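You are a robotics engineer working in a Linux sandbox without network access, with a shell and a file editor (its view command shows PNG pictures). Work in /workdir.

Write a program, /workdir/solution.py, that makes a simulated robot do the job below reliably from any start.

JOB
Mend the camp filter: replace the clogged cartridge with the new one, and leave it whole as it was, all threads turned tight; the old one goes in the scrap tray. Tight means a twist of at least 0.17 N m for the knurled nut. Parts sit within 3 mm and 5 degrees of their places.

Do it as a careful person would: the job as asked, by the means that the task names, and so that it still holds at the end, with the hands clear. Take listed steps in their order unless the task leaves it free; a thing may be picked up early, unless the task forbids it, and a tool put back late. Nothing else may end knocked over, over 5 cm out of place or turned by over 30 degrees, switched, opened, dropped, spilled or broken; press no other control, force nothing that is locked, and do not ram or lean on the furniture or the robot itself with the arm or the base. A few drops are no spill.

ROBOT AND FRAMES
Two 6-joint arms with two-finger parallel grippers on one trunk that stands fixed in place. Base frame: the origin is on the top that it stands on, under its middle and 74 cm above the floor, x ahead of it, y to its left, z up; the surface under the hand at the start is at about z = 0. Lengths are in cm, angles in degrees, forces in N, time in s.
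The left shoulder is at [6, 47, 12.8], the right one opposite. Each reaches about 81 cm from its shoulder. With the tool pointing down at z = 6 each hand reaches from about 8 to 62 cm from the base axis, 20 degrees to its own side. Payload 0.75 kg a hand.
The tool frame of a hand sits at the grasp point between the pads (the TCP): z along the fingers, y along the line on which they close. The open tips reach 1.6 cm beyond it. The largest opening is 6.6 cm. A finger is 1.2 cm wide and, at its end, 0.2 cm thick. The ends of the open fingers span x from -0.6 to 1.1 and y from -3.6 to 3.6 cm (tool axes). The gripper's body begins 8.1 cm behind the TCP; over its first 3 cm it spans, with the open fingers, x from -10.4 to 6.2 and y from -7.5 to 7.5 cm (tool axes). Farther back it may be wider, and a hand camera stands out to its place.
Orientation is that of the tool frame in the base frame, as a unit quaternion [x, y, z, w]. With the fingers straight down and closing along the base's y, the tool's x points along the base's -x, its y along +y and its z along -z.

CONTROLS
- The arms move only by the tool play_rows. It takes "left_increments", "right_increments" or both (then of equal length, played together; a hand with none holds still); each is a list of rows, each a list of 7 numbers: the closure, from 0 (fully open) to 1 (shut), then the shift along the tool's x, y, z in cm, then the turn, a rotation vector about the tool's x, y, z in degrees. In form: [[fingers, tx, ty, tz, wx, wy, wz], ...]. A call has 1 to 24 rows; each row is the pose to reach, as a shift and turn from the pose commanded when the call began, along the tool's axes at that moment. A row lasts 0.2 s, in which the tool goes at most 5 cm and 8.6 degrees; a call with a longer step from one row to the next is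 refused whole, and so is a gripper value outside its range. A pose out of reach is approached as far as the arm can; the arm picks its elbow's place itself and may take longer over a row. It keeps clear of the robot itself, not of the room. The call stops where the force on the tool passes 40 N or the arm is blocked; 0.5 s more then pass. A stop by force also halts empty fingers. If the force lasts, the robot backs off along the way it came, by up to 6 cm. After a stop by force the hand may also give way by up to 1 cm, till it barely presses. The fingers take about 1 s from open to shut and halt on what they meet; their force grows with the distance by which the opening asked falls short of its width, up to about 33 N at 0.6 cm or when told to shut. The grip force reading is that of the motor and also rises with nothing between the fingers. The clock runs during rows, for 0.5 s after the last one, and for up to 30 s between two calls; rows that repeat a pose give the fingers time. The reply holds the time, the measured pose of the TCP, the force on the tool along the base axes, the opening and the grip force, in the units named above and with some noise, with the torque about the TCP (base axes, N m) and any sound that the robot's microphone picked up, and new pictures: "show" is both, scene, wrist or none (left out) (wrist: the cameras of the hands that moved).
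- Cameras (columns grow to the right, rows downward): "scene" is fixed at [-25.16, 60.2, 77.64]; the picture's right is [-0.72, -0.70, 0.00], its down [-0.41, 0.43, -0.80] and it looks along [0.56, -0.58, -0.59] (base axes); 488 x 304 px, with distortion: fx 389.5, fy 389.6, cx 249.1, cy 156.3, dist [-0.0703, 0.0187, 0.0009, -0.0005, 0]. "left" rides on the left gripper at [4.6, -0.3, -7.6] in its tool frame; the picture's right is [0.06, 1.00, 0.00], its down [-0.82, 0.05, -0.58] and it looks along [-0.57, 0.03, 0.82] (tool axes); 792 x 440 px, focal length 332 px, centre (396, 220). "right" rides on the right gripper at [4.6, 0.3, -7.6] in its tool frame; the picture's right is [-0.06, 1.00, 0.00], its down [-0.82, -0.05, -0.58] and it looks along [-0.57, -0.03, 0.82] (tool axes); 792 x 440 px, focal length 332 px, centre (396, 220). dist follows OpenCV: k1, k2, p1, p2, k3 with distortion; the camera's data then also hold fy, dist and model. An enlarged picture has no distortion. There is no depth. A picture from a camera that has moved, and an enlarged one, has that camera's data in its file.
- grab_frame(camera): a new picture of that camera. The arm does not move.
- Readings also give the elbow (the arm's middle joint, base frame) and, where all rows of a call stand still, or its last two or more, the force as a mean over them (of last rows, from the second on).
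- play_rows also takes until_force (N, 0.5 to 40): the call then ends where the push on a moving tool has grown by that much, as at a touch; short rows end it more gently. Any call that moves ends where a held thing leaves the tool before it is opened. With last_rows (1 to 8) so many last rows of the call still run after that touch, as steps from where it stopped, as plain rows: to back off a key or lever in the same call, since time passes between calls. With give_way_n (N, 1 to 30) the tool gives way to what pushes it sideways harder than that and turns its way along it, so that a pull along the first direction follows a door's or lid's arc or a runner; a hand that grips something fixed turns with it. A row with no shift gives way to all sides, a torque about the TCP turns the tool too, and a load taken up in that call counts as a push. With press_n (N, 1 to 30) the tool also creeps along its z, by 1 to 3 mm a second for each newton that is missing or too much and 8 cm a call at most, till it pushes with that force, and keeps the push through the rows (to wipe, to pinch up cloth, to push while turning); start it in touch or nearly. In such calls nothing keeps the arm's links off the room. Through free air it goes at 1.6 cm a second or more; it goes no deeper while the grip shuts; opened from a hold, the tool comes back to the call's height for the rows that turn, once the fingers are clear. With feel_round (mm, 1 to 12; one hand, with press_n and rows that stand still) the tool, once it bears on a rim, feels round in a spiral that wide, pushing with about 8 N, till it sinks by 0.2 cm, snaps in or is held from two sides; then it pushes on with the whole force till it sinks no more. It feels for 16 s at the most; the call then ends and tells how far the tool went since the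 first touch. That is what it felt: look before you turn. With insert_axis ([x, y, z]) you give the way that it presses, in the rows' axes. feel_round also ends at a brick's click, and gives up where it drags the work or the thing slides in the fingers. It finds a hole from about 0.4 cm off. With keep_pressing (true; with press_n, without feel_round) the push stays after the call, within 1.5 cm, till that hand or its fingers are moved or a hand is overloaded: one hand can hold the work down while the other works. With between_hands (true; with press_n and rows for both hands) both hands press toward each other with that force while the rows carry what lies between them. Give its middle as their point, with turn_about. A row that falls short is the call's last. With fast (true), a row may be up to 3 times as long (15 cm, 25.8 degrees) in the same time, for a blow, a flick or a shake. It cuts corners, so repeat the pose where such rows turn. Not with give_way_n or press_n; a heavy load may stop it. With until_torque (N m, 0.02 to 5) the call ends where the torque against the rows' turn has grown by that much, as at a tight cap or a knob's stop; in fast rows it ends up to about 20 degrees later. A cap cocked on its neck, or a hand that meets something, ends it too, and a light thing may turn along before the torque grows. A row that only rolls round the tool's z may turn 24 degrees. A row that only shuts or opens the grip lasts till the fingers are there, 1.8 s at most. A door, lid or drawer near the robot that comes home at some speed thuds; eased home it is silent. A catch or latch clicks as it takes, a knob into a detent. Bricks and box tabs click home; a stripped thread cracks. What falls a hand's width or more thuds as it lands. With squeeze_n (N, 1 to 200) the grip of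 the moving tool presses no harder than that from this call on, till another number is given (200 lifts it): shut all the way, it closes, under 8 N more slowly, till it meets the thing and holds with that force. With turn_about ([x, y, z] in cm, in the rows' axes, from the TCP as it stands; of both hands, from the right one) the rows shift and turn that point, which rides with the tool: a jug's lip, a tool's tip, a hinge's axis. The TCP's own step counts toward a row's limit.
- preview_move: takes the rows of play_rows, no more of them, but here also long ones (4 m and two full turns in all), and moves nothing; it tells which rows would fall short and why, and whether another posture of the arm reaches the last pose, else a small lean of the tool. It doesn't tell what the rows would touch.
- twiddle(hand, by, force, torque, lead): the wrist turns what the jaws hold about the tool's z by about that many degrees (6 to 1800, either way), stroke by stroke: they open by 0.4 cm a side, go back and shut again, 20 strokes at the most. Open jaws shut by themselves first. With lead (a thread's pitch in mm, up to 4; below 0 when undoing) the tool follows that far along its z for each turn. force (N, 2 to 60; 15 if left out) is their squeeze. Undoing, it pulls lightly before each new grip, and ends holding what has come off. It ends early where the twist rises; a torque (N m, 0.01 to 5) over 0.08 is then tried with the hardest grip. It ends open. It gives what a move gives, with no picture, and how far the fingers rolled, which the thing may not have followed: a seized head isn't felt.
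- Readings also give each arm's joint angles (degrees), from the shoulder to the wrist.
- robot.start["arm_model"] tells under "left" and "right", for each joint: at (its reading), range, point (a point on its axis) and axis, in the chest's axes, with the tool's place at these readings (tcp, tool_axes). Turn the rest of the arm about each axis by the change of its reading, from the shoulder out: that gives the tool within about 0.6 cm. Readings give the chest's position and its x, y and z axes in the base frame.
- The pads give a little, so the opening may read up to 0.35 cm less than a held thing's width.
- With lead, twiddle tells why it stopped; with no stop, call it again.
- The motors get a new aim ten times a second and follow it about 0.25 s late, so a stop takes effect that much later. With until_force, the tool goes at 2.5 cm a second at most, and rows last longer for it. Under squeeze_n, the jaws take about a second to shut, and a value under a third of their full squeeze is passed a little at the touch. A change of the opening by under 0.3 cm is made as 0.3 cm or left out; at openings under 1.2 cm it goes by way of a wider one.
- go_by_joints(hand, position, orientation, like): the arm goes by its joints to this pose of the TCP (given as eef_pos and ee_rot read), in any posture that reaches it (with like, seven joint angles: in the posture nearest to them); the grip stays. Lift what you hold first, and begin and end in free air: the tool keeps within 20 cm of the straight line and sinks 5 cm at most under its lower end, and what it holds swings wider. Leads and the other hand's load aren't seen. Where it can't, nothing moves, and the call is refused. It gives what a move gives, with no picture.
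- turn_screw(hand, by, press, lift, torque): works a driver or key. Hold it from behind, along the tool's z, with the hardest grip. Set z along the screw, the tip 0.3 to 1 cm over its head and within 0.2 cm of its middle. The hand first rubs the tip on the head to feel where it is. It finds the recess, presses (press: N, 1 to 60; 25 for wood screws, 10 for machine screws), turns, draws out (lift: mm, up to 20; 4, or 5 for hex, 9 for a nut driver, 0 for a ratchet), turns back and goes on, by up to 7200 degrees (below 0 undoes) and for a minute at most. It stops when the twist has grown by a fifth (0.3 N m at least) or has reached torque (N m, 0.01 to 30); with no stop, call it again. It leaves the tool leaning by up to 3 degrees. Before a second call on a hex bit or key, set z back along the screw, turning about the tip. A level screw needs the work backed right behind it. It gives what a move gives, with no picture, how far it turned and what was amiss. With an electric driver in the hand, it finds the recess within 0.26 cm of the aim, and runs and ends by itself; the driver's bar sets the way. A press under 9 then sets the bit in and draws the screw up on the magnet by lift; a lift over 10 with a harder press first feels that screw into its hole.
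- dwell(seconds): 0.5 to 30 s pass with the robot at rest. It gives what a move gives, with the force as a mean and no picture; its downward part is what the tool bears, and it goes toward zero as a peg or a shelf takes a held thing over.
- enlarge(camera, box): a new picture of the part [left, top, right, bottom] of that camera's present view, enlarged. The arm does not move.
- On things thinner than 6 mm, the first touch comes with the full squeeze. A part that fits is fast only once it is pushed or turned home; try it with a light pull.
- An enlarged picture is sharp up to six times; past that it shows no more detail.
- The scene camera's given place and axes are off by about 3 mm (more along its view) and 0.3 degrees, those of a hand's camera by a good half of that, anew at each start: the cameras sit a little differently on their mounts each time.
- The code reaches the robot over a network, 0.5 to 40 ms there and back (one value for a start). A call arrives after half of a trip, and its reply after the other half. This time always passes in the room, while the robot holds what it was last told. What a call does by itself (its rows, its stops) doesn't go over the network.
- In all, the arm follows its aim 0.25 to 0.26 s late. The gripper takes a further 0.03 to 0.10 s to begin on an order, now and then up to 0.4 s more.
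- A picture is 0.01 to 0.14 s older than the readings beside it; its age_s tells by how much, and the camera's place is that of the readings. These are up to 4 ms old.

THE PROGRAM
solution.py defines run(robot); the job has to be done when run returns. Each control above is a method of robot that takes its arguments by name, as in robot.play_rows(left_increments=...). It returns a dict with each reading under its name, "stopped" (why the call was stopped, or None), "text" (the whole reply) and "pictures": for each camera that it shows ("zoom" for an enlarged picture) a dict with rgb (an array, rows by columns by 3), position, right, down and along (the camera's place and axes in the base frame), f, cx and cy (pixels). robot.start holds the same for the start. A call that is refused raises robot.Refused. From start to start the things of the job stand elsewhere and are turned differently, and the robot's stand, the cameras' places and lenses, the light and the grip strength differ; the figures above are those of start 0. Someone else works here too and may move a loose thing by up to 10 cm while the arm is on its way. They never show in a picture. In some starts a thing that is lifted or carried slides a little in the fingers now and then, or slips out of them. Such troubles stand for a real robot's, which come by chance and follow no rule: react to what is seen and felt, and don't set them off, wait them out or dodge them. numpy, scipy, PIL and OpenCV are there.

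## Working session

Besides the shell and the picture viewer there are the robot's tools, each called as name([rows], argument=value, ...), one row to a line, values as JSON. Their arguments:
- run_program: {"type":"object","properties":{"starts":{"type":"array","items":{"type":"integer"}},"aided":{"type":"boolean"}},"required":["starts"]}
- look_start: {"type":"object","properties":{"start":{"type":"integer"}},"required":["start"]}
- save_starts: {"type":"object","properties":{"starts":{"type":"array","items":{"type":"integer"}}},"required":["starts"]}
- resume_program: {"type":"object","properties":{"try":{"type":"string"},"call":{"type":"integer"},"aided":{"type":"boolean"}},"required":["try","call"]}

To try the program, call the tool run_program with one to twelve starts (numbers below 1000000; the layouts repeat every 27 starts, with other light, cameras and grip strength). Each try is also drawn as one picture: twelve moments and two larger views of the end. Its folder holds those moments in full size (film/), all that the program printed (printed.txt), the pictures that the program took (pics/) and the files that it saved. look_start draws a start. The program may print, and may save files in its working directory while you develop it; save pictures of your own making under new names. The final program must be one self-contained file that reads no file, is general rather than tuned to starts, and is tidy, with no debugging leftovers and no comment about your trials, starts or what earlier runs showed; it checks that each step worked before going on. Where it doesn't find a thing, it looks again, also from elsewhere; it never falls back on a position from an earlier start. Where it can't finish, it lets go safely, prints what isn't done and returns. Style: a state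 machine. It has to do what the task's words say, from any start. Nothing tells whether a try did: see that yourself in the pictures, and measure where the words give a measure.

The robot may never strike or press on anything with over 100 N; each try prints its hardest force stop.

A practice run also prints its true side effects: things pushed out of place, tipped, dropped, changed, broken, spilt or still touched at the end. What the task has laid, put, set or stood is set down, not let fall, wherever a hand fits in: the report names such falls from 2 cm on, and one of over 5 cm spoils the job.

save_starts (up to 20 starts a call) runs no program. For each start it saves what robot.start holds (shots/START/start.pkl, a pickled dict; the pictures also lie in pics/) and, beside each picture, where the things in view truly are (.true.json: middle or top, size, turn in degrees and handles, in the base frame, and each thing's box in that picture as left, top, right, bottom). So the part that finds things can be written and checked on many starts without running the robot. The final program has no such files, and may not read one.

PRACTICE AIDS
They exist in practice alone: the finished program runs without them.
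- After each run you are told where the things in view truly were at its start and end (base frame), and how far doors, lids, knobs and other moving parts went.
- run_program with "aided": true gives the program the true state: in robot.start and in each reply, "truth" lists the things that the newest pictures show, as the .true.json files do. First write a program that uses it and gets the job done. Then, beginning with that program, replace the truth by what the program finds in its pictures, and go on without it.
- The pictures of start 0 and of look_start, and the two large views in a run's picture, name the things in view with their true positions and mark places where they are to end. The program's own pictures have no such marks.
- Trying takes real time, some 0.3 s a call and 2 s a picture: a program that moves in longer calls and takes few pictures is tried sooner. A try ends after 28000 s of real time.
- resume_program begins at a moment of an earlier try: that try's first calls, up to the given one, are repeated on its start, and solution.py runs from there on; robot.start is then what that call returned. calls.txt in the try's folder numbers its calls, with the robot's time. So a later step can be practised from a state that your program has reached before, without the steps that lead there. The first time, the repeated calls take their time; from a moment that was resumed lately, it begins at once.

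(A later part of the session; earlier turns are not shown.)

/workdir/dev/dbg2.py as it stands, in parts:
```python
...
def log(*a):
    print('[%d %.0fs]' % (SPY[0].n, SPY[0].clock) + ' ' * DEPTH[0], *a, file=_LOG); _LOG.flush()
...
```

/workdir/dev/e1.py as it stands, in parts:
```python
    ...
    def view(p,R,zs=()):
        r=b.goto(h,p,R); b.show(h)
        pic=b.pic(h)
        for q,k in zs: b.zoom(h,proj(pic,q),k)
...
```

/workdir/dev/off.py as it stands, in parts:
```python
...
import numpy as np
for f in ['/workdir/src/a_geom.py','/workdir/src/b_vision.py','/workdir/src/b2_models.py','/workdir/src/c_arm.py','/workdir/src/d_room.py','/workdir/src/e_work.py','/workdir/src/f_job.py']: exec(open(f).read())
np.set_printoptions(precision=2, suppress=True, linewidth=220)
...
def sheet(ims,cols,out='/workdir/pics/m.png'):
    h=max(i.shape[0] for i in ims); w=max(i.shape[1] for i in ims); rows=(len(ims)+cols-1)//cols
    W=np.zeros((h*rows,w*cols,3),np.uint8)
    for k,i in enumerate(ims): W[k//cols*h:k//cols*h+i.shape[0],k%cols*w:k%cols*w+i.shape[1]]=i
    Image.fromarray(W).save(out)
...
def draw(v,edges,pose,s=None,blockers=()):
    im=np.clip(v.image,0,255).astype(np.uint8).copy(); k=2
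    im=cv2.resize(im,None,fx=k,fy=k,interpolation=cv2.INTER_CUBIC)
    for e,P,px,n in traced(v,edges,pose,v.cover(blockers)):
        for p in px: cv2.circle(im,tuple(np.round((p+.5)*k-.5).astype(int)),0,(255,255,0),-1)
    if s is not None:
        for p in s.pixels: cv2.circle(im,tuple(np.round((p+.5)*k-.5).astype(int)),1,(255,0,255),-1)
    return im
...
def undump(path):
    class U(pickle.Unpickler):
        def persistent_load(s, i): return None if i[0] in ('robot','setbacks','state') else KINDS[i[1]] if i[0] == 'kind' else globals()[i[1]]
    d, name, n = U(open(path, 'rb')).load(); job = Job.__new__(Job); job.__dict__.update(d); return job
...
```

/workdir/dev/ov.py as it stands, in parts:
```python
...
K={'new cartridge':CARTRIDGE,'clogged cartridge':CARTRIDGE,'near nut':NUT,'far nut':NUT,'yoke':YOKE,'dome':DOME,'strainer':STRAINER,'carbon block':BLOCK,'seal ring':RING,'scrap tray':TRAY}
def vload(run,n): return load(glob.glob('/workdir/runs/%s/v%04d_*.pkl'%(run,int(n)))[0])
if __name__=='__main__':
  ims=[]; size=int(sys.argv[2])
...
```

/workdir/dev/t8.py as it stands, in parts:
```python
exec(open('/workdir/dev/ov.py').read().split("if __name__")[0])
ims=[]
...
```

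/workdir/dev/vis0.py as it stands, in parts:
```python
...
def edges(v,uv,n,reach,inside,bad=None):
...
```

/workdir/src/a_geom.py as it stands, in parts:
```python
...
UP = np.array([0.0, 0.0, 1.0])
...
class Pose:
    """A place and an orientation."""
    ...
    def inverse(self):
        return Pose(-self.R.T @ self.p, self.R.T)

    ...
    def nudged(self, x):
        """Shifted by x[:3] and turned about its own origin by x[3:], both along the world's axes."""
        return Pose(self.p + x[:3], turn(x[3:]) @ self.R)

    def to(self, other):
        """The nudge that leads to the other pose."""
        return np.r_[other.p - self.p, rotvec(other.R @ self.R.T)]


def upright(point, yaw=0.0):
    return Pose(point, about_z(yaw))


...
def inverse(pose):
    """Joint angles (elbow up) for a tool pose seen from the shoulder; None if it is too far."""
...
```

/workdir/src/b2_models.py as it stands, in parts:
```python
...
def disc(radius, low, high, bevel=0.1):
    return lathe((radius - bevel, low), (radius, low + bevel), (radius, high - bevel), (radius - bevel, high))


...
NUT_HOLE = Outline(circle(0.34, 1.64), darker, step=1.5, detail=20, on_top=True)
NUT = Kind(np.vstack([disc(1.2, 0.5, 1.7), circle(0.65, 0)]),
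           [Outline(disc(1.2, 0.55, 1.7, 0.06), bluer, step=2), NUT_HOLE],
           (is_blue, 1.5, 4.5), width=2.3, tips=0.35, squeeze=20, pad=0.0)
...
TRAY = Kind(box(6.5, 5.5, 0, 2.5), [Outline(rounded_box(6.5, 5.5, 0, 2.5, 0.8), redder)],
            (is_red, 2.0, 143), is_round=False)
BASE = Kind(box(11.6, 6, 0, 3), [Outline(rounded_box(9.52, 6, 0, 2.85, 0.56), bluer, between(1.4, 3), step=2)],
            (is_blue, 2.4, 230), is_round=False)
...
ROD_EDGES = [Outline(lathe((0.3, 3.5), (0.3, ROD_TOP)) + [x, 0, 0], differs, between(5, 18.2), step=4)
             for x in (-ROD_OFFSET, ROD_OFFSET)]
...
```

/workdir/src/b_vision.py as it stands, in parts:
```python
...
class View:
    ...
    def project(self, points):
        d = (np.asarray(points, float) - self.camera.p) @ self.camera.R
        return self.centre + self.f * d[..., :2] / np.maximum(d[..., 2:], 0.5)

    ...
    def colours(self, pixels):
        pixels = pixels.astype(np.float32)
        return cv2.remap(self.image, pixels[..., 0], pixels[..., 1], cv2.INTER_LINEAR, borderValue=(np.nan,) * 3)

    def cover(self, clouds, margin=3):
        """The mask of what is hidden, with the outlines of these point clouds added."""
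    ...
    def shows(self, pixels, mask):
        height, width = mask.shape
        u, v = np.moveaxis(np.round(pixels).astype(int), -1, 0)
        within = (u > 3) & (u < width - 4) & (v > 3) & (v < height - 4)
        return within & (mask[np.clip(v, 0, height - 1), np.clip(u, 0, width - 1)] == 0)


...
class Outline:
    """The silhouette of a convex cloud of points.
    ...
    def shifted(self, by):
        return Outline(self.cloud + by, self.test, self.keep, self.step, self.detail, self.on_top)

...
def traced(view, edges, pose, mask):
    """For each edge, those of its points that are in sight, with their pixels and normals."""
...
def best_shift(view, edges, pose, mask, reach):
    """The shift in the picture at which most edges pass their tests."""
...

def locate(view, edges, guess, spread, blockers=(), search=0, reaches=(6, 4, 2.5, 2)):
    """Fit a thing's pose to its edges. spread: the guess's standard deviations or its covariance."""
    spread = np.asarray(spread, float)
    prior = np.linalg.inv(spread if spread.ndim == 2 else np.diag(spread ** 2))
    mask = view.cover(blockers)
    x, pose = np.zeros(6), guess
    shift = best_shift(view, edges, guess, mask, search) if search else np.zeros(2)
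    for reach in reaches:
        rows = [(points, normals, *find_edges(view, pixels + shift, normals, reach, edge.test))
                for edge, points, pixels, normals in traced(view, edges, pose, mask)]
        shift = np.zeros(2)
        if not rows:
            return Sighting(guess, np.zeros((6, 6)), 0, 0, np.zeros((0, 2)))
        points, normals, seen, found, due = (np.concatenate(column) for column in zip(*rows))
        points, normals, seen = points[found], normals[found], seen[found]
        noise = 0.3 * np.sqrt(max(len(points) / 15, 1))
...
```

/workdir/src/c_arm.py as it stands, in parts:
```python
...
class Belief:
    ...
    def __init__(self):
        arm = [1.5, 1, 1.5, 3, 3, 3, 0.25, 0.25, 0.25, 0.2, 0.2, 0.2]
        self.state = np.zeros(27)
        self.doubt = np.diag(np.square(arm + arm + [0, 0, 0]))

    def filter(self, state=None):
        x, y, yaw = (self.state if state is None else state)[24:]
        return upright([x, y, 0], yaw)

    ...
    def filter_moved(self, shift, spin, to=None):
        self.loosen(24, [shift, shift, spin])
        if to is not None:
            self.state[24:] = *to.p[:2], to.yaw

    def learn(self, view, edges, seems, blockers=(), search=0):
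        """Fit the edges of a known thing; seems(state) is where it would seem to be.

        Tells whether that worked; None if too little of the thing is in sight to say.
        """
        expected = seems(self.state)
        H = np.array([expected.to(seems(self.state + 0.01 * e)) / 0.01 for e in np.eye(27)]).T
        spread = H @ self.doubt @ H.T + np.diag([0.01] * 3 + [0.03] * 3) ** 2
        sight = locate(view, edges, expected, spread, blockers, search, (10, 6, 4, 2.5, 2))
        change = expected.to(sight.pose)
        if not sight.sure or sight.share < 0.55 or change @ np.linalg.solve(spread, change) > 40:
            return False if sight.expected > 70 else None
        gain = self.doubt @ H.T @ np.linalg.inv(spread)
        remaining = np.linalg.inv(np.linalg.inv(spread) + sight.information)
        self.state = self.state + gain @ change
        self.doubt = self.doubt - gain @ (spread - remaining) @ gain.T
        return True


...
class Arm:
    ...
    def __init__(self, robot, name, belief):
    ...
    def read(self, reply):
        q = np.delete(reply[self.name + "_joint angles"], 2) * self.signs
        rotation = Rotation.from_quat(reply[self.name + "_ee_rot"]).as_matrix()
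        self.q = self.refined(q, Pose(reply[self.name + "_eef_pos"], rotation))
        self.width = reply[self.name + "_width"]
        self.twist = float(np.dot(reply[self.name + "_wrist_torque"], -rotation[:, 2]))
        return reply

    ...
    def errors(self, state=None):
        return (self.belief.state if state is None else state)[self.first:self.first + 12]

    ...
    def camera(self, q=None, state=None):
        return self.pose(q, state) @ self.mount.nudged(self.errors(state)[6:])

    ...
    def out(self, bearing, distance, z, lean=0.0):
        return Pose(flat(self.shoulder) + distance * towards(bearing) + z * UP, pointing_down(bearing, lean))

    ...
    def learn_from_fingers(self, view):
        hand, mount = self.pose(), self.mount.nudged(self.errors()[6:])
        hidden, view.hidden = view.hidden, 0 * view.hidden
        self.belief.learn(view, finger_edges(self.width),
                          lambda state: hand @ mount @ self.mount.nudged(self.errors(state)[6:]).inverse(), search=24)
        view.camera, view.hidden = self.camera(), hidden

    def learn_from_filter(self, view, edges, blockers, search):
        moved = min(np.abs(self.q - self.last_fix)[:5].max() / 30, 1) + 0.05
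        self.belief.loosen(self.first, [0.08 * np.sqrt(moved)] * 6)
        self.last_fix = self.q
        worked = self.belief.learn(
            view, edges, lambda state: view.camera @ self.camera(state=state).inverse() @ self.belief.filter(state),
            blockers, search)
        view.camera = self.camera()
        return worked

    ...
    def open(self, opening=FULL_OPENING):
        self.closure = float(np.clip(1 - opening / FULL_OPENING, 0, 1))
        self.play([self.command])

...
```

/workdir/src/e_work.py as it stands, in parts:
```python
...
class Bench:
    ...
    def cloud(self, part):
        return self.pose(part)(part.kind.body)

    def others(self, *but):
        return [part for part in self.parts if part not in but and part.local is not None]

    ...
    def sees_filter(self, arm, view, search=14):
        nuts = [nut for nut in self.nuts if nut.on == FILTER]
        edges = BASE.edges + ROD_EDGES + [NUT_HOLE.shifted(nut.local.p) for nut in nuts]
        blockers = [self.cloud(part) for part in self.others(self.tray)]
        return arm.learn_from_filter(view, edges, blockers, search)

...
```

View /workdir/pics/m.png

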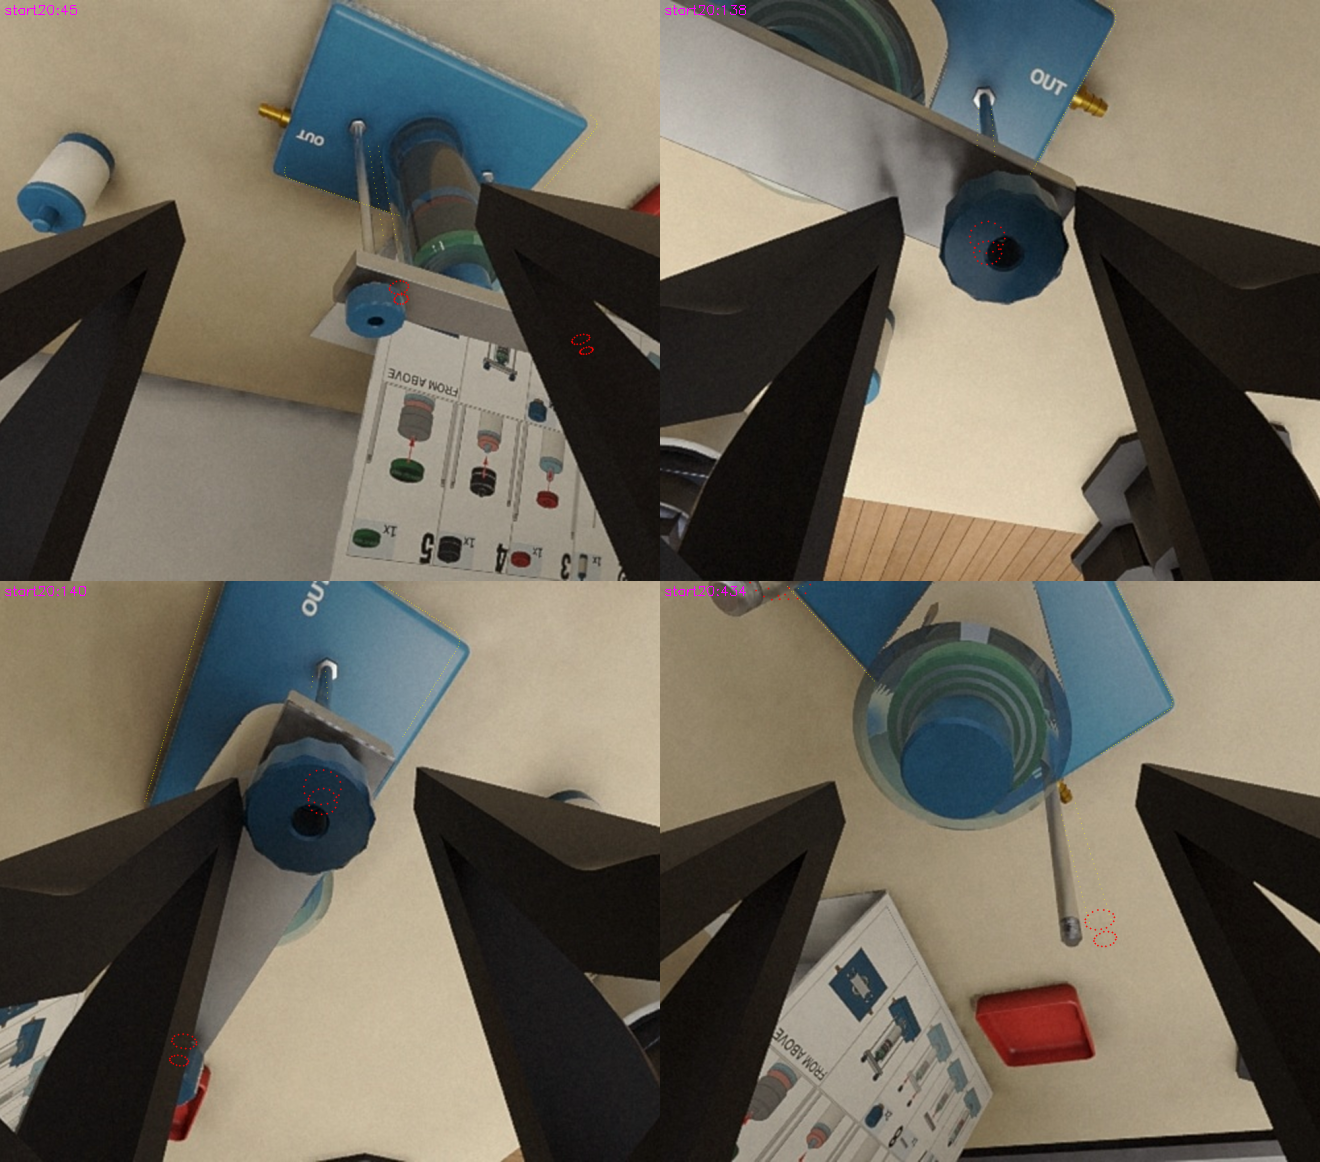

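```bash
cd /workdir; python3 - <<'E'
def sub(f,a,b):
    s=open(f).read(); assert s.count(a)==1,(f,a,s.count(a)); open(f,'w').write(s.replace(a,b))
f='src/b_vision.py'
sub(f,'''def locate(view, edges, guess, spread, blockers=(), search=0, reaches=(6, 4, 2.5, 2)):
    """Fit a thing's pose to its edges. spread: the guess's standard deviations or its covariance."""
    spread = np.asarray(spread, float)
    prior = np.linalg.inv(spread if spread.ndim == 2 else np.diag(spread ** 2))
    mask = view.cover(blockers)
    x, pose = np.zeros(6), guess
    shift = best_shift(view, edges, guess, mask, search) if search else np.zeros(2)
''','''def best_lean(view, edges, pose, blockers, reach):
    """The pose, leant about its foot by up to so many degrees, at which most edges pass their tests."""
    steps = np.arange(-reach, reach + 0.01, 0.25)
    leans = np.stack(np.meshgrid(steps, steps, [0.0]), -1).reshape(-1, 3)
    total = -1.5 * np.linalg.norm(leans, axis=1)
    for edge, points, _, normals in traced(view, edges, pose, view.cover(blockers)):
        at = view.project(pose(points) + np.cross(np.radians(leans)[:, None], pose(points) - pose.p))
        score = edge.test(view.colours(at - 2 * normals), view.colours(at + 2 * normals))
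        total = total + (np.clip(np.nan_to_num(score), 0, 1) * view.shows(at, view.hidden)).sum(1)
    return pose.nudged(np.r_[0, 0, 0, leans[total.argmax()]])


def locate(view, edges, guess, spread, blockers=(), search=0, start=None, reaches=(6, 4, 2.5, 2)):
    """Fit a thing's pose to its edges.

    spread: the guess's standard deviations or its covariance; search: how many pixels off it may seem;
    start: the pose to begin with, if not the guess.
    """
    spread = np.asarray(spread, float)
    prior = np.linalg.inv(spread if spread.ndim == 2 else np.diag(spread ** 2))
    mask, pose = view.cover(blockers), start or guess
    x = guess.to(pose)
    shift = best_shift(view, edges, pose, mask, search) if search else np.zeros(2)
''')
f='src/c_arm.py'
sub(f,'''    def learn(self, view, edges, seems, blockers=(), search=0):
        """Fit the edges of a known thing; seems(state) is where it would seem to be.

        Tells whether that worked; None if too little of the thing is in sight to say.
        """''','''    def learn(self, view, edges, seems, blockers=(), search=0, upper=()):
        """Fit the edges of a known thing, with those high up on it; seems(state) is where it would seem to be.

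        Tells whether that worked; None if too little of the thing is in sight to say.
        """''')
sub(f,'''        sight = locate(view, edges, expected, spread, blockers, search, (10, 6, 4, 2.5, 2))
''','''        sight = locate(view, edges, expected, spread, blockers, search, reaches=(10, 6, 4, 2.5, 2))
        if upper:
            start = best_lean(view, upper, sight.pose, blockers, 6 if search > 30 else 2)
            sight = locate(view, edges + upper, expected, spread, blockers, start=start)
''')
sub(f,'def learn_from_filter(self, view, edges, blockers, search):','def learn_from_filter(self, view, upper, blockers, search):')
sub(f,'''            view, edges, lambda state: view.camera @ self.camera(state=state).inverse() @ self.belief.filter(state),
            blockers, search)''','''            view, BASE.edges, lambda state: view.camera @ self.camera(state=state).inverse() @ self.belief.filter(state),
            blockers, search, upper)''')
f='src/e_work.py'
sub(f,'''        edges = BASE.edges + ROD_EDGES + [NUT_HOLE.shifted(nut.local.p) for nut in nuts]
        blockers = [self.cloud(part) for part in self.others(self.tray)]
        return arm.learn_from_filter(view, edges, blockers, search)''','''        upper = ROD_EDGES + [edge.shifted(nut.local.p) for nut in nuts for edge in NUT.edges]
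        blockers = [self.cloud(part) for part in self.others(self.tray)]
        return arm.learn_from_filter(view, upper, blockers, search)''')
sub('src/b2_models.py','[Outline(disc(1.2, 0.55, 1.7, 0.06), bluer, step=2), NUT_HOLE]','[Outline(disc(1.2, 0.55, 1.7, 0.06), bluer, step=2, on_top=True), NUT_HOLE]')
E
cat > dev/t9.py <<'E'
exec(open('/workdir/dev/ov.py').read().split("if __name__")[0])
import time
_loc=locate; L=[None]
def locate(*a,**k): L[0]=_loc(*a,**k); return L[0]
def replay(run,upto=200,verbose=True):
    j=undump(sorted(glob.glob(f'runs/{run}/s*_make_room.pk'))[0]); b=j.belief; home=j.home
    b.__init__(); b.filter_moved(3,6,to=home.shifted([1,-1,0])); j.tray.local=j.new.local=None
    lines=open(f'runs/{run}/log.txt').read().split('\n'); out=[]; fixes={'l':0,'r':0}; seen=set()
    for l in lines:
        w=l.split()
        if len(w)>3 and w[2]=='slide' and 'draw' not in l and float(np.hypot(*(np.array(l.split('P[')[1].split(']')[0].split(),float)[:2]-home.p[:2])))>1: break
        if len(w)<4 or w[2]!='filter': continue
        n=int(w[0][1:])
        if n>upto: break
        if n in seen: continue
        seen.add(n); v=vload(run,n); arm=next(a for a in (j.arm,j.helper) if a.name==v.arm); arm.q=v.q; arm.width=v.width; v.camera=arm.camera()
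        if n<50: arm.learn_from_fingers(v)
        else: b.filter_moved(.08,.4)
        s0=b.state.copy(); t=time.time()
        r=j.sees_filter(arm,v,search=60 if fixes[w[3]]<2 else 20); fixes[w[3]]+=bool(r)
        out.append('%s%s %.2f(%s)'%(w[3],'' if r else str(r),L[0].share,w[5].split('/')[1]))
        if verbose: print(n,out[-1],L[0].matched,arm.errors(),b.state[24:],'%.2fs'%(time.time()-t))
    if not verbose: print(run,' '.join(out))
if len(sys.argv)>1: replay(sys.argv[1])
else:
    for r in sorted(glob.glob('runs/027*')): replay(r[5:],110,False)
E
python3 dev/t9.py 027_start20; python3 dev/t9.py
```

```text
20 l 0.89(0.91) 188 [ 0.06 -0.14 -0.33 -1.19  0.65 -0.15 -0.34  0.04  0.31 -0.14 -0.    0.06] [36.44  4.69 88.86] 0.07s
22 l 0.91(0.88) 180 [ 0.16  0.1  -0.51 -1.28  0.67 -1.27 -0.34  0.02  0.3  -0.2   0.    0.02] [36.76  4.87 90.18] 0.06s
24 l 0.89(0.96) 176 [ 0.24  0.27 -0.78 -1.21  0.78 -1.32 -0.34  0.02  0.3  -0.18  0.04  0.03] [36.86  4.83 90.13] 0.03s
26 l 0.94(0.91) 190 [ 0.38  0.36 -0.88 -1.27  0.88 -1.16 -0.34  0.02  0.3  -0.19  0.05  0.03] [37.    4.86 90.15] 0.03s
41 r 0.93(0.94) 183 [ 0.85 -0.19 -0.17 -1.39  0.27 -3.08 -0.24 -0.17  0.25  0.09  0.07 -0.09] [36.8   4.72 89.87] 0.07s
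43 r 0.96(0.93) 155 [ 0.68 -0.11 -0.21 -1.52  0.19 -3.35 -0.26 -0.17  0.24  0.07  0.17 -0.11] [36.92  4.74 90.08] 0.05s
45 r 0.92(0.69) 180 [ 0.95 -0.11 -0.13 -1.49 -0.12 -2.96 -0.27 -0.18  0.23  0.01  0.33 -0.13] [36.84  4.78 89.9 ] 0.03s
47 r 0.91(0.75) 185 [ 0.9  -0.04 -0.33 -1.51 -0.01 -3.09 -0.27 -0.18  0.23  0.02  0.33 -0.13] [36.91  4.82 89.99] 0.03s
027_start0 l 0.91(1.00) l 0.95(0.97) l 0.94(1.00) l 0.95(1.00) r 0.90(0.90) r 0.95(0.99) r 0.95(0.92) r 0.97(0.96) r 0.86(0.97) r 0.81(0.96) r 0.70(0.82) r 0.80(0.91) r 0.79(0.90) r 0.82(0.90) r 0.85(0.97) r 0.80(0.98) r 0.75(0.98) r 0.73(1.00) r 0.68(0.99) r 0.64(0.99)
027_start1 l 0.98(0.99) l 0.98(0.99) l 0.95(1.00) l 0.98(0.99) r 0.93(0.99) r 0.97(1.00) r 1.00(1.00) r 0.98(0.99) r 0.85(0.98) r 0.83(0.98) r 0.66(0.84) r 0.77(0.90) r 0.76(0.90) r 0.82(0.98) r 0.78(0.99) r 0.74(0.97) r 0.70(0.99) r 0.69(0.99) r 0.68(1.00) r 0.63(0.99)
027_start16 l 0.88(0.99) l 0.96(0.96) l 0.99(0.99) l 0.98(1.00) r 0.95(0.95) r 0.95(0.99) r 0.94(0.92) r 0.94(0.95) r 0.93(0.99) r 0.89(0.98) r 0.68(0.74) rFalse 0.74(0.53) r 0.76(0.97) r 0.75(0.98) r 0.75(0.96) r 0.74(0.99) r 0.73(0.98)
027_start2 l 0.85(0.91) l 0.95(0.96) l 0.96(0.99) l 0.97(0.96) r 0.88(0.88) r 0.97(1.00) r 0.93(0.94) r 0.93(0.96)
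027_start20 l 0.89(0.91) l 0.91(0.88) l 0.89(0.96) l 0.94(0.91) r 0.93(0.94) r 0.96(0.93) r 0.92(0.69) r 0.91(0.75)
027_start3 l 0.92(0.92) l 0.91(0.67) l 0.94(0.93) l 0.97(0.82) r 0.88(0.97) r 0.94(0.98) r 0.94(0.99) r 0.98(0.96)
027_start5 l 0.89(1.00) l 0.93(0.93) l 0.97(0.99) l 0.97(1.00) r 0.92(0.84) r 0.91(0.98) r 0.94(0.94) r 0.92(0.91)
027_start9 l 0.92(0.97) l 0.95(0.98) l 0.94(1.00) l 0.99(0.99) r 0.92(1.00) r 0.97(1.00) r 0.95(0.92) r 0.95(0.99) r 0.86(0.97) r 0.84(0.98) r 0.68(0.90) r 0.76(0.85) r 0.81(0.90) r 0.80(0.93) r 0.80(1.00) r 0.75(0.99) r 0.78(0.99) r 0.72(0.99) r 0.70(0.99) r 0.65(0.98)
```

```bash
cd /workdir; grep -n "filter r" runs/027_start16/log.txt | sed -n '5,11p' | sed 's/  */ /g' | cut -c1-170; cat >> dev/t9.py <<'E'
E
cat > dev/t10.py <<'E'
src=open('/workdir/dev/t9.py').read().split("if len(sys.argv)>1")[0]
src=src.replace("        if verbose: print(n,","""        if n in SHOW:
            up=ROD_EDGES+[e.shifted(nut.local.p) for nut in j.nuts for e in NUT.edges]
            im=draw(v,BASE.edges+up,b.filter() if r else L[0].pose,L[0],[j.cloud(p) for p in j.others(j.tray)]); IMS.append(cv2.resize(im[:,300:1300],None,fx=.66,fy=.66,interpolation=cv2.INTER_AREA))
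        if verbose and n in SHOW: print(n,""")
exec(src)
SHOW=[int(a) for a in sys.argv[2:]]; IMS=[]; replay(sys.argv[1],max(SHOW)); sheet(IMS,2)
E
ls runs/027_start16/v00[5-9]*
```

```text
35:[76 86s] filter r True 219/0.99 F [ 26.98 -14.93] 89.8 err [-0.02 0.07] -0.2 tilt 0 [-1.19 -0.07 -0.3 2.68 0.81 1.13 0.04 0.09 -0.12 -0.06 0.15 -0.04]
36:[79 88s] filter r True 239/0.98 F [ 26.98 -14.92] 89.8 err [-0.02 0.08] -0.2 tilt 0 [-1.18 0. -0.33 2.71 0.82 1.09 0.04 0.08 -0.12 -0.06 0.15 -0.05]
37:[81 90s] filter r True 105/0.74 F [ 26.94 -14.89] 89.8 err [-0.06 0.11] -0.2 tilt 0 [-1.29 0.05 -0.3 2.87 0.74 0.97 0.04 0.12 -0.12 0.06 0.2 0.03]
38:[83 92s] filter r False 122/0.53 F [ 26.94 -14.89] 89.8 err [-0.06 0.11] -0.2 tilt 0 [-1.29 0.05 -0.3 2.87 0.74 0.97 0.04 0.12 -0.12 0.06 0.2 0.03]
39:[83 92s] filter r True 203/0.89 F [ 27.12 -14.87] 87.8 err [0.12 0.13] -2.2 tilt 0 [-1.29 0.03 -0.3 2.87 0.73 0.97 0.04 0.12 -0.12 0.07 0.19 0.03]
40:[85 94s] filter r True 151/0.97 F [ 27.11 -14.9 ] 87.9 err [0.11 0.1 ] -2.1 tilt 0 [-1.28 0.03 -0.27 2.87 0.65 0.97 0.04 0.11 -0.12 0.04 0.22 0.01]
41:[87 95s] filter r True 149/0.98 F [ 27.12 -14.9 ] 87.9 err [0.12 0.1 ] -2.1 tilt 0 [-1.3 0.05 -0.25 2.84 0.62 0.98 0.04 0.11 -0.12 0.02 0.23 0.01]
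runs/027_start16/v0050_r.pkl
runs/027_start16/v0054_r.pkl
runs/027_start16/v0056_r.pkl
runs/027_start16/v0060_r.pkl
runs/027_start16/v0064_r.pkl
runs/027_start16/v0071_r.pkl
runs/027_start16/v0076_r.pkl
runs/027_start16/v0079_r.pkl
runs/027_start16/v0081_r.pkl
runs/027_start16/v0083_r.pkl
runs/027_start16/v0085_r.pkl
runs/027_start16/v0087_r.pkl
runs/027_start16/v0096_r.pkl
```

```bash
cd /workdir; python3 dev/t10.py 027_start16 81 83
```

```text
81 r 0.68(0.74) 236 [-1.29  0.35 -0.78  2.9   0.86  1.19  0.04  0.12 -0.12  0.08  0.19  0.03] [ 26.9  -14.74  90.63] 0.05s
83 rFalse 0.74(0.53) 319 [-1.29  0.35 -0.78  2.9   0.86  1.19  0.04  0.12 -0.12  0.08  0.19  0.03] [ 26.9  -14.74  90.63] 0.05s
```

View /workdir/pics/m.png

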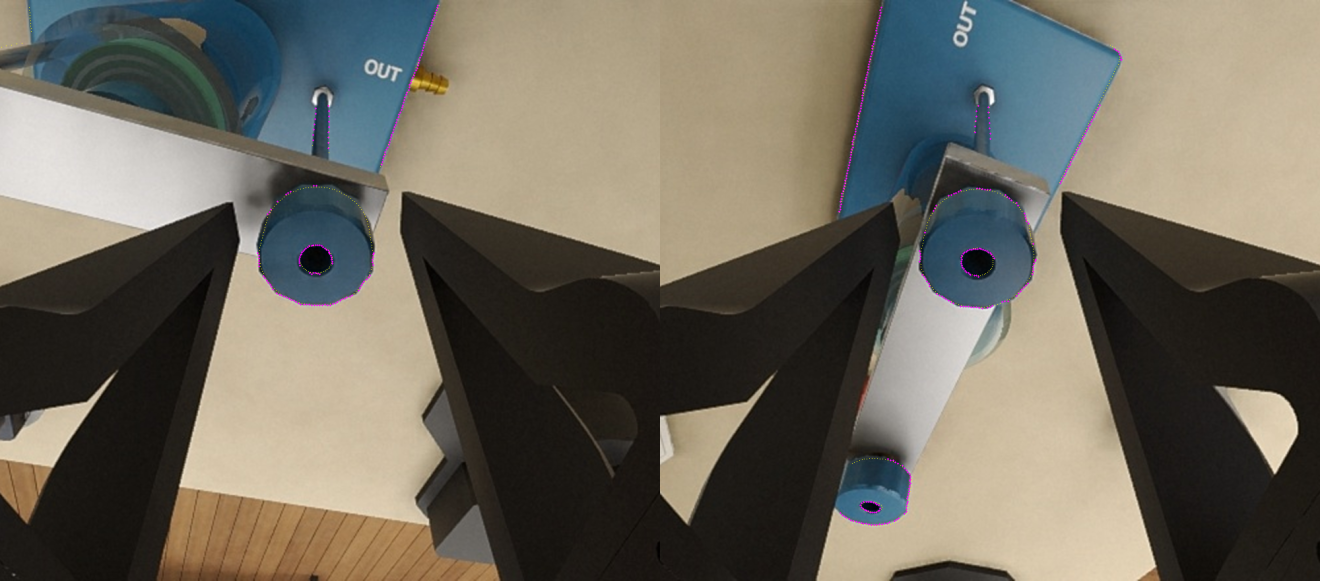

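```bash
cd /workdir; cat > dev/t11.py <<'E'
exec(open('/workdir/dev/ov.py').read().split("if __name__")[0])
for run in sorted(glob.glob('runs/027*')):
  if 'start20' in run: continue
  lines=open(run+'/log.txt').read().split('\n')
  for which in (0,1):
    k=[i for i,l in enumerate(lines) if 'unscrew' in l][which]; ns=[]
    for l in lines[k+1:]:
        w=l.split()
        if w[2]=='shut': break
        if w[2]=='filter' and int(w[0][1:]) not in ns: ns.append(int(w[0][1:]))
    nxt=sorted(f for f in glob.glob(run+'/s*.pk') if int(f.split('/s')[-1][:4])>ns[-1])[0]
    j=undump(nxt); arm=j.arm; v0=vload(run[5:],ns[-1]); F=upright([*v0.filter[:2],0],v0.filter[2]); out=[]
    nut=j.nuts[which]; P0=None
    for n in ns:
        v=vload(run[5:],n); v.camera=arm.camera(v.q)
        bl=[Pose(p,R)(K[k].body) for k,(on,p,R) in v.parts.items() if K[k] not in (TRAY,)]
        up=ROD_EDGES+[NUT_HOLE.shifted(nut.seat)]
        s=locate(v,BASE.edges,F,[1,1,.1,.3,.3,3],bl,30,reaches=(10,6,4,2.5,2)); st=best_lean(v,up,s.pose,bl,2); s=locate(v,BASE.edges+up,F,[1,1,.1,.5,.5,3],bl,start=st)
        p=s.pose(nut.seat+1.7*UP)
        if P0 is None: P0=(p,s.pose.yaw)
        out.append('%4.0f:%5.1f(%5.2f %5.2f)'%(v.q[5],s.pose.yaw-P0[1],*(p-P0[0])[:2]))
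    print(run[9:].ljust(8),' '.join(out))
E
python3 dev/t11.py
```

```text
start0      1:  0.0( 0.00  0.00)    0: -0.0(-0.01  0.01) -150: -0.3( 0.20  0.07)  -61: -0.2( 0.10 -0.08)   60: -0.3(-0.03  0.13)  150: -0.2( 0.14  0.20)
start0      1:  0.0( 0.00  0.00)    0: -0.0(-0.02  0.01) -150:  0.1( 0.12  0.02)  -61: -0.1( 0.13 -0.16)   60:  0.3(-0.09  0.06)  150: -0.3( 0.08  0.10)
start1      1:  0.0( 0.00  0.00)    0:  0.1(-0.01  0.02) -150:  0.5( 0.05  0.18)  -61: -0.2( 0.11  0.01)   60: -0.7(-0.08  0.04)  150: -0.2(-0.04  0.18)
start1      1:  0.0( 0.00  0.00)    0: -0.1(-0.02 -0.02) -150:  0.4(-0.00  0.13)  -61: -0.5( 0.13 -0.05)   60: -0.2(-0.10  0.04)  150: -0.4(-0.05  0.14)
start16    -1:  0.0( 0.00  0.00)   -0: -0.1(-0.01 -0.03) -149:  1.6(-0.06  0.02)  -61: -1.8(-0.02 -0.04)   60: -1.8(-0.06 -0.02)  150: -1.5(-0.06  0.03)
start16    -1:  0.0( 0.00  0.00)   -0:  0.0( 0.03  0.02) -149:  2.1( 0.01  0.06)  -61:  0.0( 0.06 -0.04)   60: -2.7( 0.05 -0.00)  150: -1.6( 0.01  0.05)
start2      1:  0.0( 0.00  0.00)    0:  0.0( 0.01 -0.00) -149:  0.7(-0.03  0.14)  -62: -0.1( 0.03  0.01)   60: -0.7(-0.09  0.01)  150: -0.2(-0.09  0.18)
start2      1:  0.0( 0.00  0.00)    0: -0.0(-0.02 -0.02) -150:  0.4(-0.04  0.16)  -61:  0.2( 0.08 -0.06)   60: -0.0(-0.03  0.05)  150: -0.2(-0.10  0.18)
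start3     -0:  0.0( 0.00  0.00)   -0:  0.0( 0.01 -0.02) -149:  0.2( 0.04  0.18)  -62: -0.1( 0.04 -0.02)   60: -0.2(-0.11 -0.00)  150: -0.0(-0.11  0.14)
start3     -1:  0.0( 0.00  0.00)   -0: -0.1( 0.04 -0.01) -149:  0.3(-0.06  0.12)  -61:  0.0( 0.13 -0.11)   60: -0.1(-0.07 -0.01)  150:  0.0(-0.10  0.09)
start5     -1:  0.0( 0.00  0.00)   -0: -0.0(-0.00 -0.01) -149:  0.2( 0.04  0.14)  -61: -0.1( 0.03  0.01)   60: -0.4(-0.05  0.06)  150: -0.7(-0.02  0.20)
start5     -1:  0.0( 0.00  0.00)   -1:  0.1( 0.03 -0.03) -149:  0.7( 0.00  0.09)  -61:  0.5( 0.03 -0.02)   60:  0.1(-0.04  0.00)  150:  0.0(-0.02  0.15)
start9     -3:  0.0( 0.00  0.00)   -0: -0.0(-0.01  0.01) -149:  1.1(-0.06  0.06)  -61: -0.6(-0.02 -0.00)   60: -1.2(-0.04 -0.03)  150: -0.7(-0.10 -0.03)
start9     -2:  0.0( 0.00  0.00)   -0: -0.2( 0.07  0.02) -149:  1.2(-0.02  0.00)  -61: -0.8( 0.08 -0.09)   60: -0.7( 0.03 -0.06)  150: -0.9(-0.03 -0.03)
```

```bash
cd /workdir; python3 - <<'E'
import glob,re
for run in sorted(glob.glob('runs/027*')):
    L=open(run+'/log.txt').read().split('\n'); tot=0; mode=None; out=[]; last=None
    for l in L:
        w=l.split()
        if len(w)<3: continue
        if w[2] in('unscrew','tighten') or w[2]=='==':
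            if mode: out.append('%s %d %s'%(mode,tot,last))
            mode=w[2]+w[3] if w[2]!='==' else None; tot=0
        if w[2]=='roll' and mode: tot+=float(w[3]); last=w[9]
    print(run[9:],out)
E
grep -n "roll\|nod\|shut" runs/027_start16/log.txt | sed -n '1,32p' | sed 's/  */ /g' | cut -c1-100
```

```text
start0 ['unscrewnear -2400 -0.02', 'unscrewfar -2400 -0.02', 'tightennear 3160 0.21']
start1 ['unscrewnear -2400 -0.02', 'unscrewfar -2400 0.02', 'tightennear 3180 0.25', 'tightenfar 300 0.02', 'tightenfar 300 -0.03', 'tightenfar 0 -0.03']
start16 ['unscrewnear -2400 -0.01', 'unscrewfar -2400 0.00', 'tightennear 3160 0.26']
start2 ['unscrewnear -2400 -0.02', 'unscrewfar -2400 -0.02', 'tightennear 3160 0.66']
start20 ['unscrewnear -2400 -0.04', 'unscrewfar -2700 -0.01']
start3 ['unscrewnear -2400 -0.00', 'unscrewfar -2400 0.01']
start5 ['unscrewnear -2400 -0.03', 'unscrewfar -2400 -0.02']
start9 ['unscrewnear -2400 -0.00', 'unscrewfar -2400 -0.04']
22:[58 63s] shut 4.0 18.9 F [0.9, 9.0, 0.4]
28:[66 75s] nod 0.45 -> 0.14 z 6.36 F [-9.0, -4.7, 5.4]
29:[67 76s] nod 0.45 -> 0.00 z 6.36 F [-0.9, -0.6, 11.5]
43:[91 101s] shut 2.28 18.0 F [-0.9, -1.6, 0.1]
44:[92 105s] roll -300 q6 -150.5 lag -0.7 twist -0.02 2.28 F [0.6, 1.4, -0.2]
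47:[97 111s] shut 2.3 17.5 F [4.1, 6.3, 3.1]
48:[98 114s] roll -300 q6 -149.1 lag -0.8 twist -0.05 2.28 F [4.3, 5.0, 4.4]
51:[103 121s] shut 2.16 16.9 F [5.1, 6.1, 3.2]
52:[104 124s] roll -300 q6 -149.2 lag -0.7 twist -0.05 2.16 F [-1.7, -0.9, 1.0]
55:[110 131s] shut 2.3 18.4 F [-5.7, -11.1, 0.1]
56:[111 135s] roll -300 q6 -150.2 lag -1.0 twist -0.08 2.3 F [-5.1, -8.8, -0.2]
59:[116 141s] shut 2.26 19.0 F [3.9, 5.8, 4.6]
60:[117 144s] roll -300 q6 -149.1 lag -0.9 twist -0.02 2.16 F [4.6, 4.4, 0.6]
63:[123 152s] shut 2.26 17.4 F [1.9, 3.8, -0.9]
64:[124 156s] roll -300 q6 -150.8 lag -0.4 twist -0.05 2.24 F [4.5, 2.8, 0.6]
67:[130 163s] shut 2.28 16.9 F [-6.1, -11.2, -0.3]
68:[131 166s] roll -300 q6 -150.3 lag -0.9 twist -0.05 2.28 F [-3.1, -6.2, 2.5]
71:[137 175s] shut 2.16 17.7 F [7.1, 8.3, 6.3]
72:[138 178s] roll -300 q6 -150.1 lag -0.7 twist -0.01 2.16 F [2.3, 2.0, -0.1]
73:[139 180s] nod -0.50 -> -0.62 z 21.16 F [4.8, 9.1, 1.0]
79:[147 192s] nod 0.45 -> 0.37 z 1.89 F [-0.5, -5.1, 7.1]
80:[148 193s] nod 0.45 -> -0.00 z 1.89 F [-3.0, -11.7, 11.9]
93:[170 215s] shut 2.32 19.6 F [0.6, 3.4, 0.2]
94:[171 218s] roll -300 q6 -150.0 lag -0.9 twist -0.01 2.32 F [1.1, 0.9, -0.9]
97:[176 224s] shut 2.16 17.6 F [3.2, 8.7, 1.4]
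98:[177 228s] roll -300 q6 -150.0 lag -0.1 twist -0.07 2.16 F [0.4, 1.7, 0.2]
101:[183 235s] shut 2.28 18.9 F [-5.2, -12.5, -1.6]
102:[184 239s] roll -300 q6 -150.2 lag -1.0 twist -0.06 2.28 F [-5.9, -13.1, 0.6]
105:[189 245s] shut 2.3 18.1 F [1.4, 1.4, 0.4]
106:[190 248s] roll -300 q6 -149.5 lag -0.4 twist -0.04 2.28 F [1.8, 2.7, 2.3]
109:[196 257s] shut 2.16 17.8 F [3.0, 3.9, 0.1]
110:[197 260s] roll -300 q6 -150.8 lag -0.3 twist -0.04 2.16 F [4.0, 6.2, 3.3]
```

```bash
cd /workdir; sed -n '327,332p' runs/027_start3/calls.txt | cut -c1-600; ls runs/027_start3 | grep -v "^v0\|^s0"; python3 dev/ov.py 3 220 027_start3:323:- 027_start3:328:- 027_start3:339:-; grep -h "true.*tilt [3-9]\|true.*tilt [1-9][0-9]" runs/027*/log.txt | awk '{print $4,$5}' | sort | uniq -c
```

```text
327 444.7 s play_rows
328 444.8 s grab_frame
329 446.4 s play_rows
330 447.1 s play_rows
331 447.8 s play_rows
332 449.1 s play_rows
calls.txt
film
film.png
log.txt
pics
printed.txt
solution.py
      6 carbon block
    122 far nut
     17 near nut
     71 seal ring
      4 yoke True
```

```bash
cd /workdir; grep "carbon block.*true.*tilt [1-9]" runs/027*/log.txt | sed 's/  */ /g; s/runs.027_//' | cut -c1-170 | head -12; echo; for s in 0 1 2 3 5 9 16 20; do echo "-- $s"; python3 - <<E
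import re
last=None;out=[]
for l in open('runs/027_start$s/log.txt'):
    m=re.search(r'sees (.*?) True \S+ \[(.*?)\] tilt',l)
    if 'take ' in l or 'unscrew' in l:
        if last: out.append('%s %s>%s'%(name[:6],first,last))
        last=None; held=False; first=None
    if ' shut' in l: held=True
    if m and held:
        p=[float(x) for x in m.group(2).split()]
        if abs(p[0])<2.5 and abs(p[1])<.5 and 'nod' not in l and (first is None or abs(p[2]-float(first.split(',')[1]))<1.2):
            name=m.group(1); last='%.1f,%.1f'%(p[0],p[2]); first=first or last
print('; '.join(out))
E
done
```

```text
start0/log.txt:[281 392s] sees carbon block True 284/0.98 [ 0.22 -0.02 2.45] tilt [-0.47 -0.41] true [33.9, -56.9, 5.3] tilt 1 err [ 0.36 -0.37 0.07]
start0/log.txt:[281 392s] sees carbon block True 279/0.96 [ 0.21 -0.03 2.46] tilt [-0.27 0.12] true [33.9, -56.9, 5.3] tilt 1 err [ 0.36 -0.37 0.06]
start0/log.txt:[465 622s] sees carbon block True 178/0.62 [ 0.19 -0.07 3.59] tilt [-0.19 0.34] true [21.8, -10.4, 16.2] tilt 6 err [ 1.17 -0.14 -0.11]
start0/log.txt:[465 622s] sees carbon block True 174/0.61 [ 0.19 -0.05 3.58] tilt [0.21 0.02] true [21.8, -10.4, 16.2] tilt 6 err [ 1.16 -0.14 -0.1 ]
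start0/log.txt:[467 623s] sees carbon block True 185/0.64 [ 0.19 -0.05 3.58] tilt [0.06 0.06] true [21.8, -10.4, 14.8] tilt 6 err [ 1.18 -0.12 -0.06]
start0/log.txt:[467 623s] sees carbon block True 183/0.64 [ 0.19 -0.05 3.58] tilt [0.2 0.02] true [21.8, -10.4, 14.8] tilt 6 err [ 1.17 -0.12 -0.05]
start0/log.txt:[474 629s] sees carbon block True 196/0.68 [ 0.23 -0.06 3.57] tilt [0.57 2.22] true [22.0, -10.3, 13.3] tilt 4 err [ 1.1 -0.18 -0.07]
start0/log.txt:[474 629s] sees carbon block True 178/0.62 [ 0.19 -0.04 3.59] tilt [0.39 1.27] true [22.0, -10.3, 13.3] tilt 4 err [ 1.11 -0.16 -0.08]
start1/log.txt:[453 599s] sees carbon block True 271/0.93 [0.45 0.02 2.48] tilt [0.11 1.41] true [21.9, -9.8, 13.2] tilt 1 err [-0.18 -0. 0.06]
start1/log.txt:[453 599s] sees carbon block True 260/0.89 [0.4 0.04 2.5 ] tilt [-0.03 0.56] true [21.9, -9.8, 13.2] tilt 1 err [-0.17 0.02 0.04]
start16/log.txt:[294 397s] sees carbon block True 281/0.99 [0.31 0.02 2.41] tilt [0.37 0.42] true [49.9, -43.9, 5.0] tilt 1 err [-0.03 -0.06 0.27]
start16/log.txt:[294 397s] sees carbon block True 263/0.93 [0.3 0.03 2.41] tilt [-0.08 -0.04] true [49.9, -43.9, 5.0] tilt 1 err [-0.03 -0.06 0.27]

-- 0
near n 0.1,1.9>0.0,2.0; far nu 0.1,1.8>0.1,1.8; yoke 0.2,1.9>0.1,1.8; dome 1.0,11.6>1.1,11.6; carbon 0.2,2.5>0.2,2.5; seal r 0.2,1.8>0.2,1.8; clogge 0.2,6.3>0.2,6.3; clogge 1.5,6.2>1.5,6.2; new ca 0.2,6.3>0.2,6.3; seal r 0.0,2.0>0.1,1.7; carbon 0.2,2.4>0.2,3.6; dome 1.1,11.4>1.1,11.5; yoke 0.6,1.8>0.5,1.7; near n -0.1,1.9>-0.2,2.1; far nu -0.0,1.9>-0.1,2.0
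-- 1
near n 0.1,1.9>0.0,2.0; far nu -0.2,1.9>-0.2,1.9; yoke 0.4,1.8>0.2,2.0; dome 1.1,11.5>1.3,11.5; carbon 0.3,2.4>0.3,2.4; seal r 0.3,1.7>0.3,1.7; clogge 0.2,6.2>0.2,6.7; new ca 0.4,6.3>0.4,6.3; seal r 0.2,2.0>0.3,1.8; carbon 0.4,2.5>0.4,2.5; dome 1.3,11.6>1.3,12.3; yoke 0.5,1.8>0.3,1.8; near n 0.0,1.9>-0.0,2.0
-- 2
new ca 0.3,6.4>0.2,6.4; near n -0.1,1.9>-0.1,2.0; far nu -0.1,1.9>-0.2,2.0; yoke 0.3,1.9>0.3,1.9; dome 1.0,11.4>1.2,11.4; carbon 0.4,2.5>0.3,2.5; seal r 0.2,1.8>0.3,1.8; clogge 0.3,6.2>0.3,6.2; clogge 0.1,6.3>0.1,6.3; new ca 0.3,6.3>0.3,6.3; seal r 0.1,2.0>0.2,1.8; carbon 0.4,2.4>0.3,2.5; dome 1.2,11.5>1.2,11.5; yoke 0.5,1.8>0.4,1.7; near n 0.1,2.0>-0.0,2.0; far nu 0.1,2.0>0.5,1.8
-- 3
near n 0.2,1.8>0.1,2.0; far nu 0.0,1.9>-0.1,1.9; yoke 0.3,1.9>0.3,1.8; dome 1.2,11.5>1.3,11.5; carbon 0.2,2.5>0.2,2.5; seal r 0.2,1.8>0.2,1.8; clogge 0.3,6.2>0.3,6.2
-- 5
new ca 0.3,6.2>0.3,6.2; near n -0.1,2.0>-0.1,2.0; far nu -0.1,1.9>-0.1,1.9; yoke 0.2,1.7>0.2,1.8; dome 1.3,11.5>1.4,11.5; carbon 0.3,2.5>0.2,2.5; seal r 0.2,1.9>0.2,1.9; clogge 0.2,6.3>0.2,6.3; new ca 0.4,6.2>0.4,6.2; seal r 0.1,1.9>0.2,1.6; carbon 0.3,2.5>0.3,2.5; dome 1.1,11.4>1.1,11.5; yoke 0.5,1.8>0.6,1.6; near n -0.1,1.9>-0.1,1.8
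-- 9
near n 0.4,1.8>0.3,1.9; far nu 0.2,1.8>0.1,1.9; yoke 0.4,1.8>0.2,1.9; dome 1.3,11.6>1.4,11.6; carbon 0.2,2.5>0.2,2.5; seal r 0.3,1.8>0.3,1.8; clogge 0.3,6.4>0.3,6.4; clogge 1.4,6.2>1.4,6.2; new ca 0.7,6.3>0.6,6.3
-- 16
new ca 0.3,6.2>0.2,6.2; near n 0.1,1.9>0.0,1.9; far nu 0.1,1.9>0.0,1.9; yoke 0.3,1.7>0.2,1.8; dome 1.2,11.5>1.3,11.5; carbon 0.3,2.4>0.3,2.4; seal r 0.0,1.6>0.0,1.6; clogge 0.3,6.3>0.3,6.3; clogge 1.6,6.1>1.6,6.1; new ca 0.3,6.2>0.2,6.2; seal r 0.0,2.1>0.1,1.8; carbon 0.2,2.5>0.2,2.5; dome 1.2,11.5>1.2,11.5; yoke 0.6,1.8>0.5,1.7; near n -0.1,1.9>-0.2,2.0; far nu 0.0,2.0>-0.0,1.3
-- 20
new ca 0.2,6.2>0.3,6.2; near n 0.2,2.0>0.2,2.0; far nu 0.6,1.9>0.5,2.0; yoke 0.5,1.8>1.2,2.1
```

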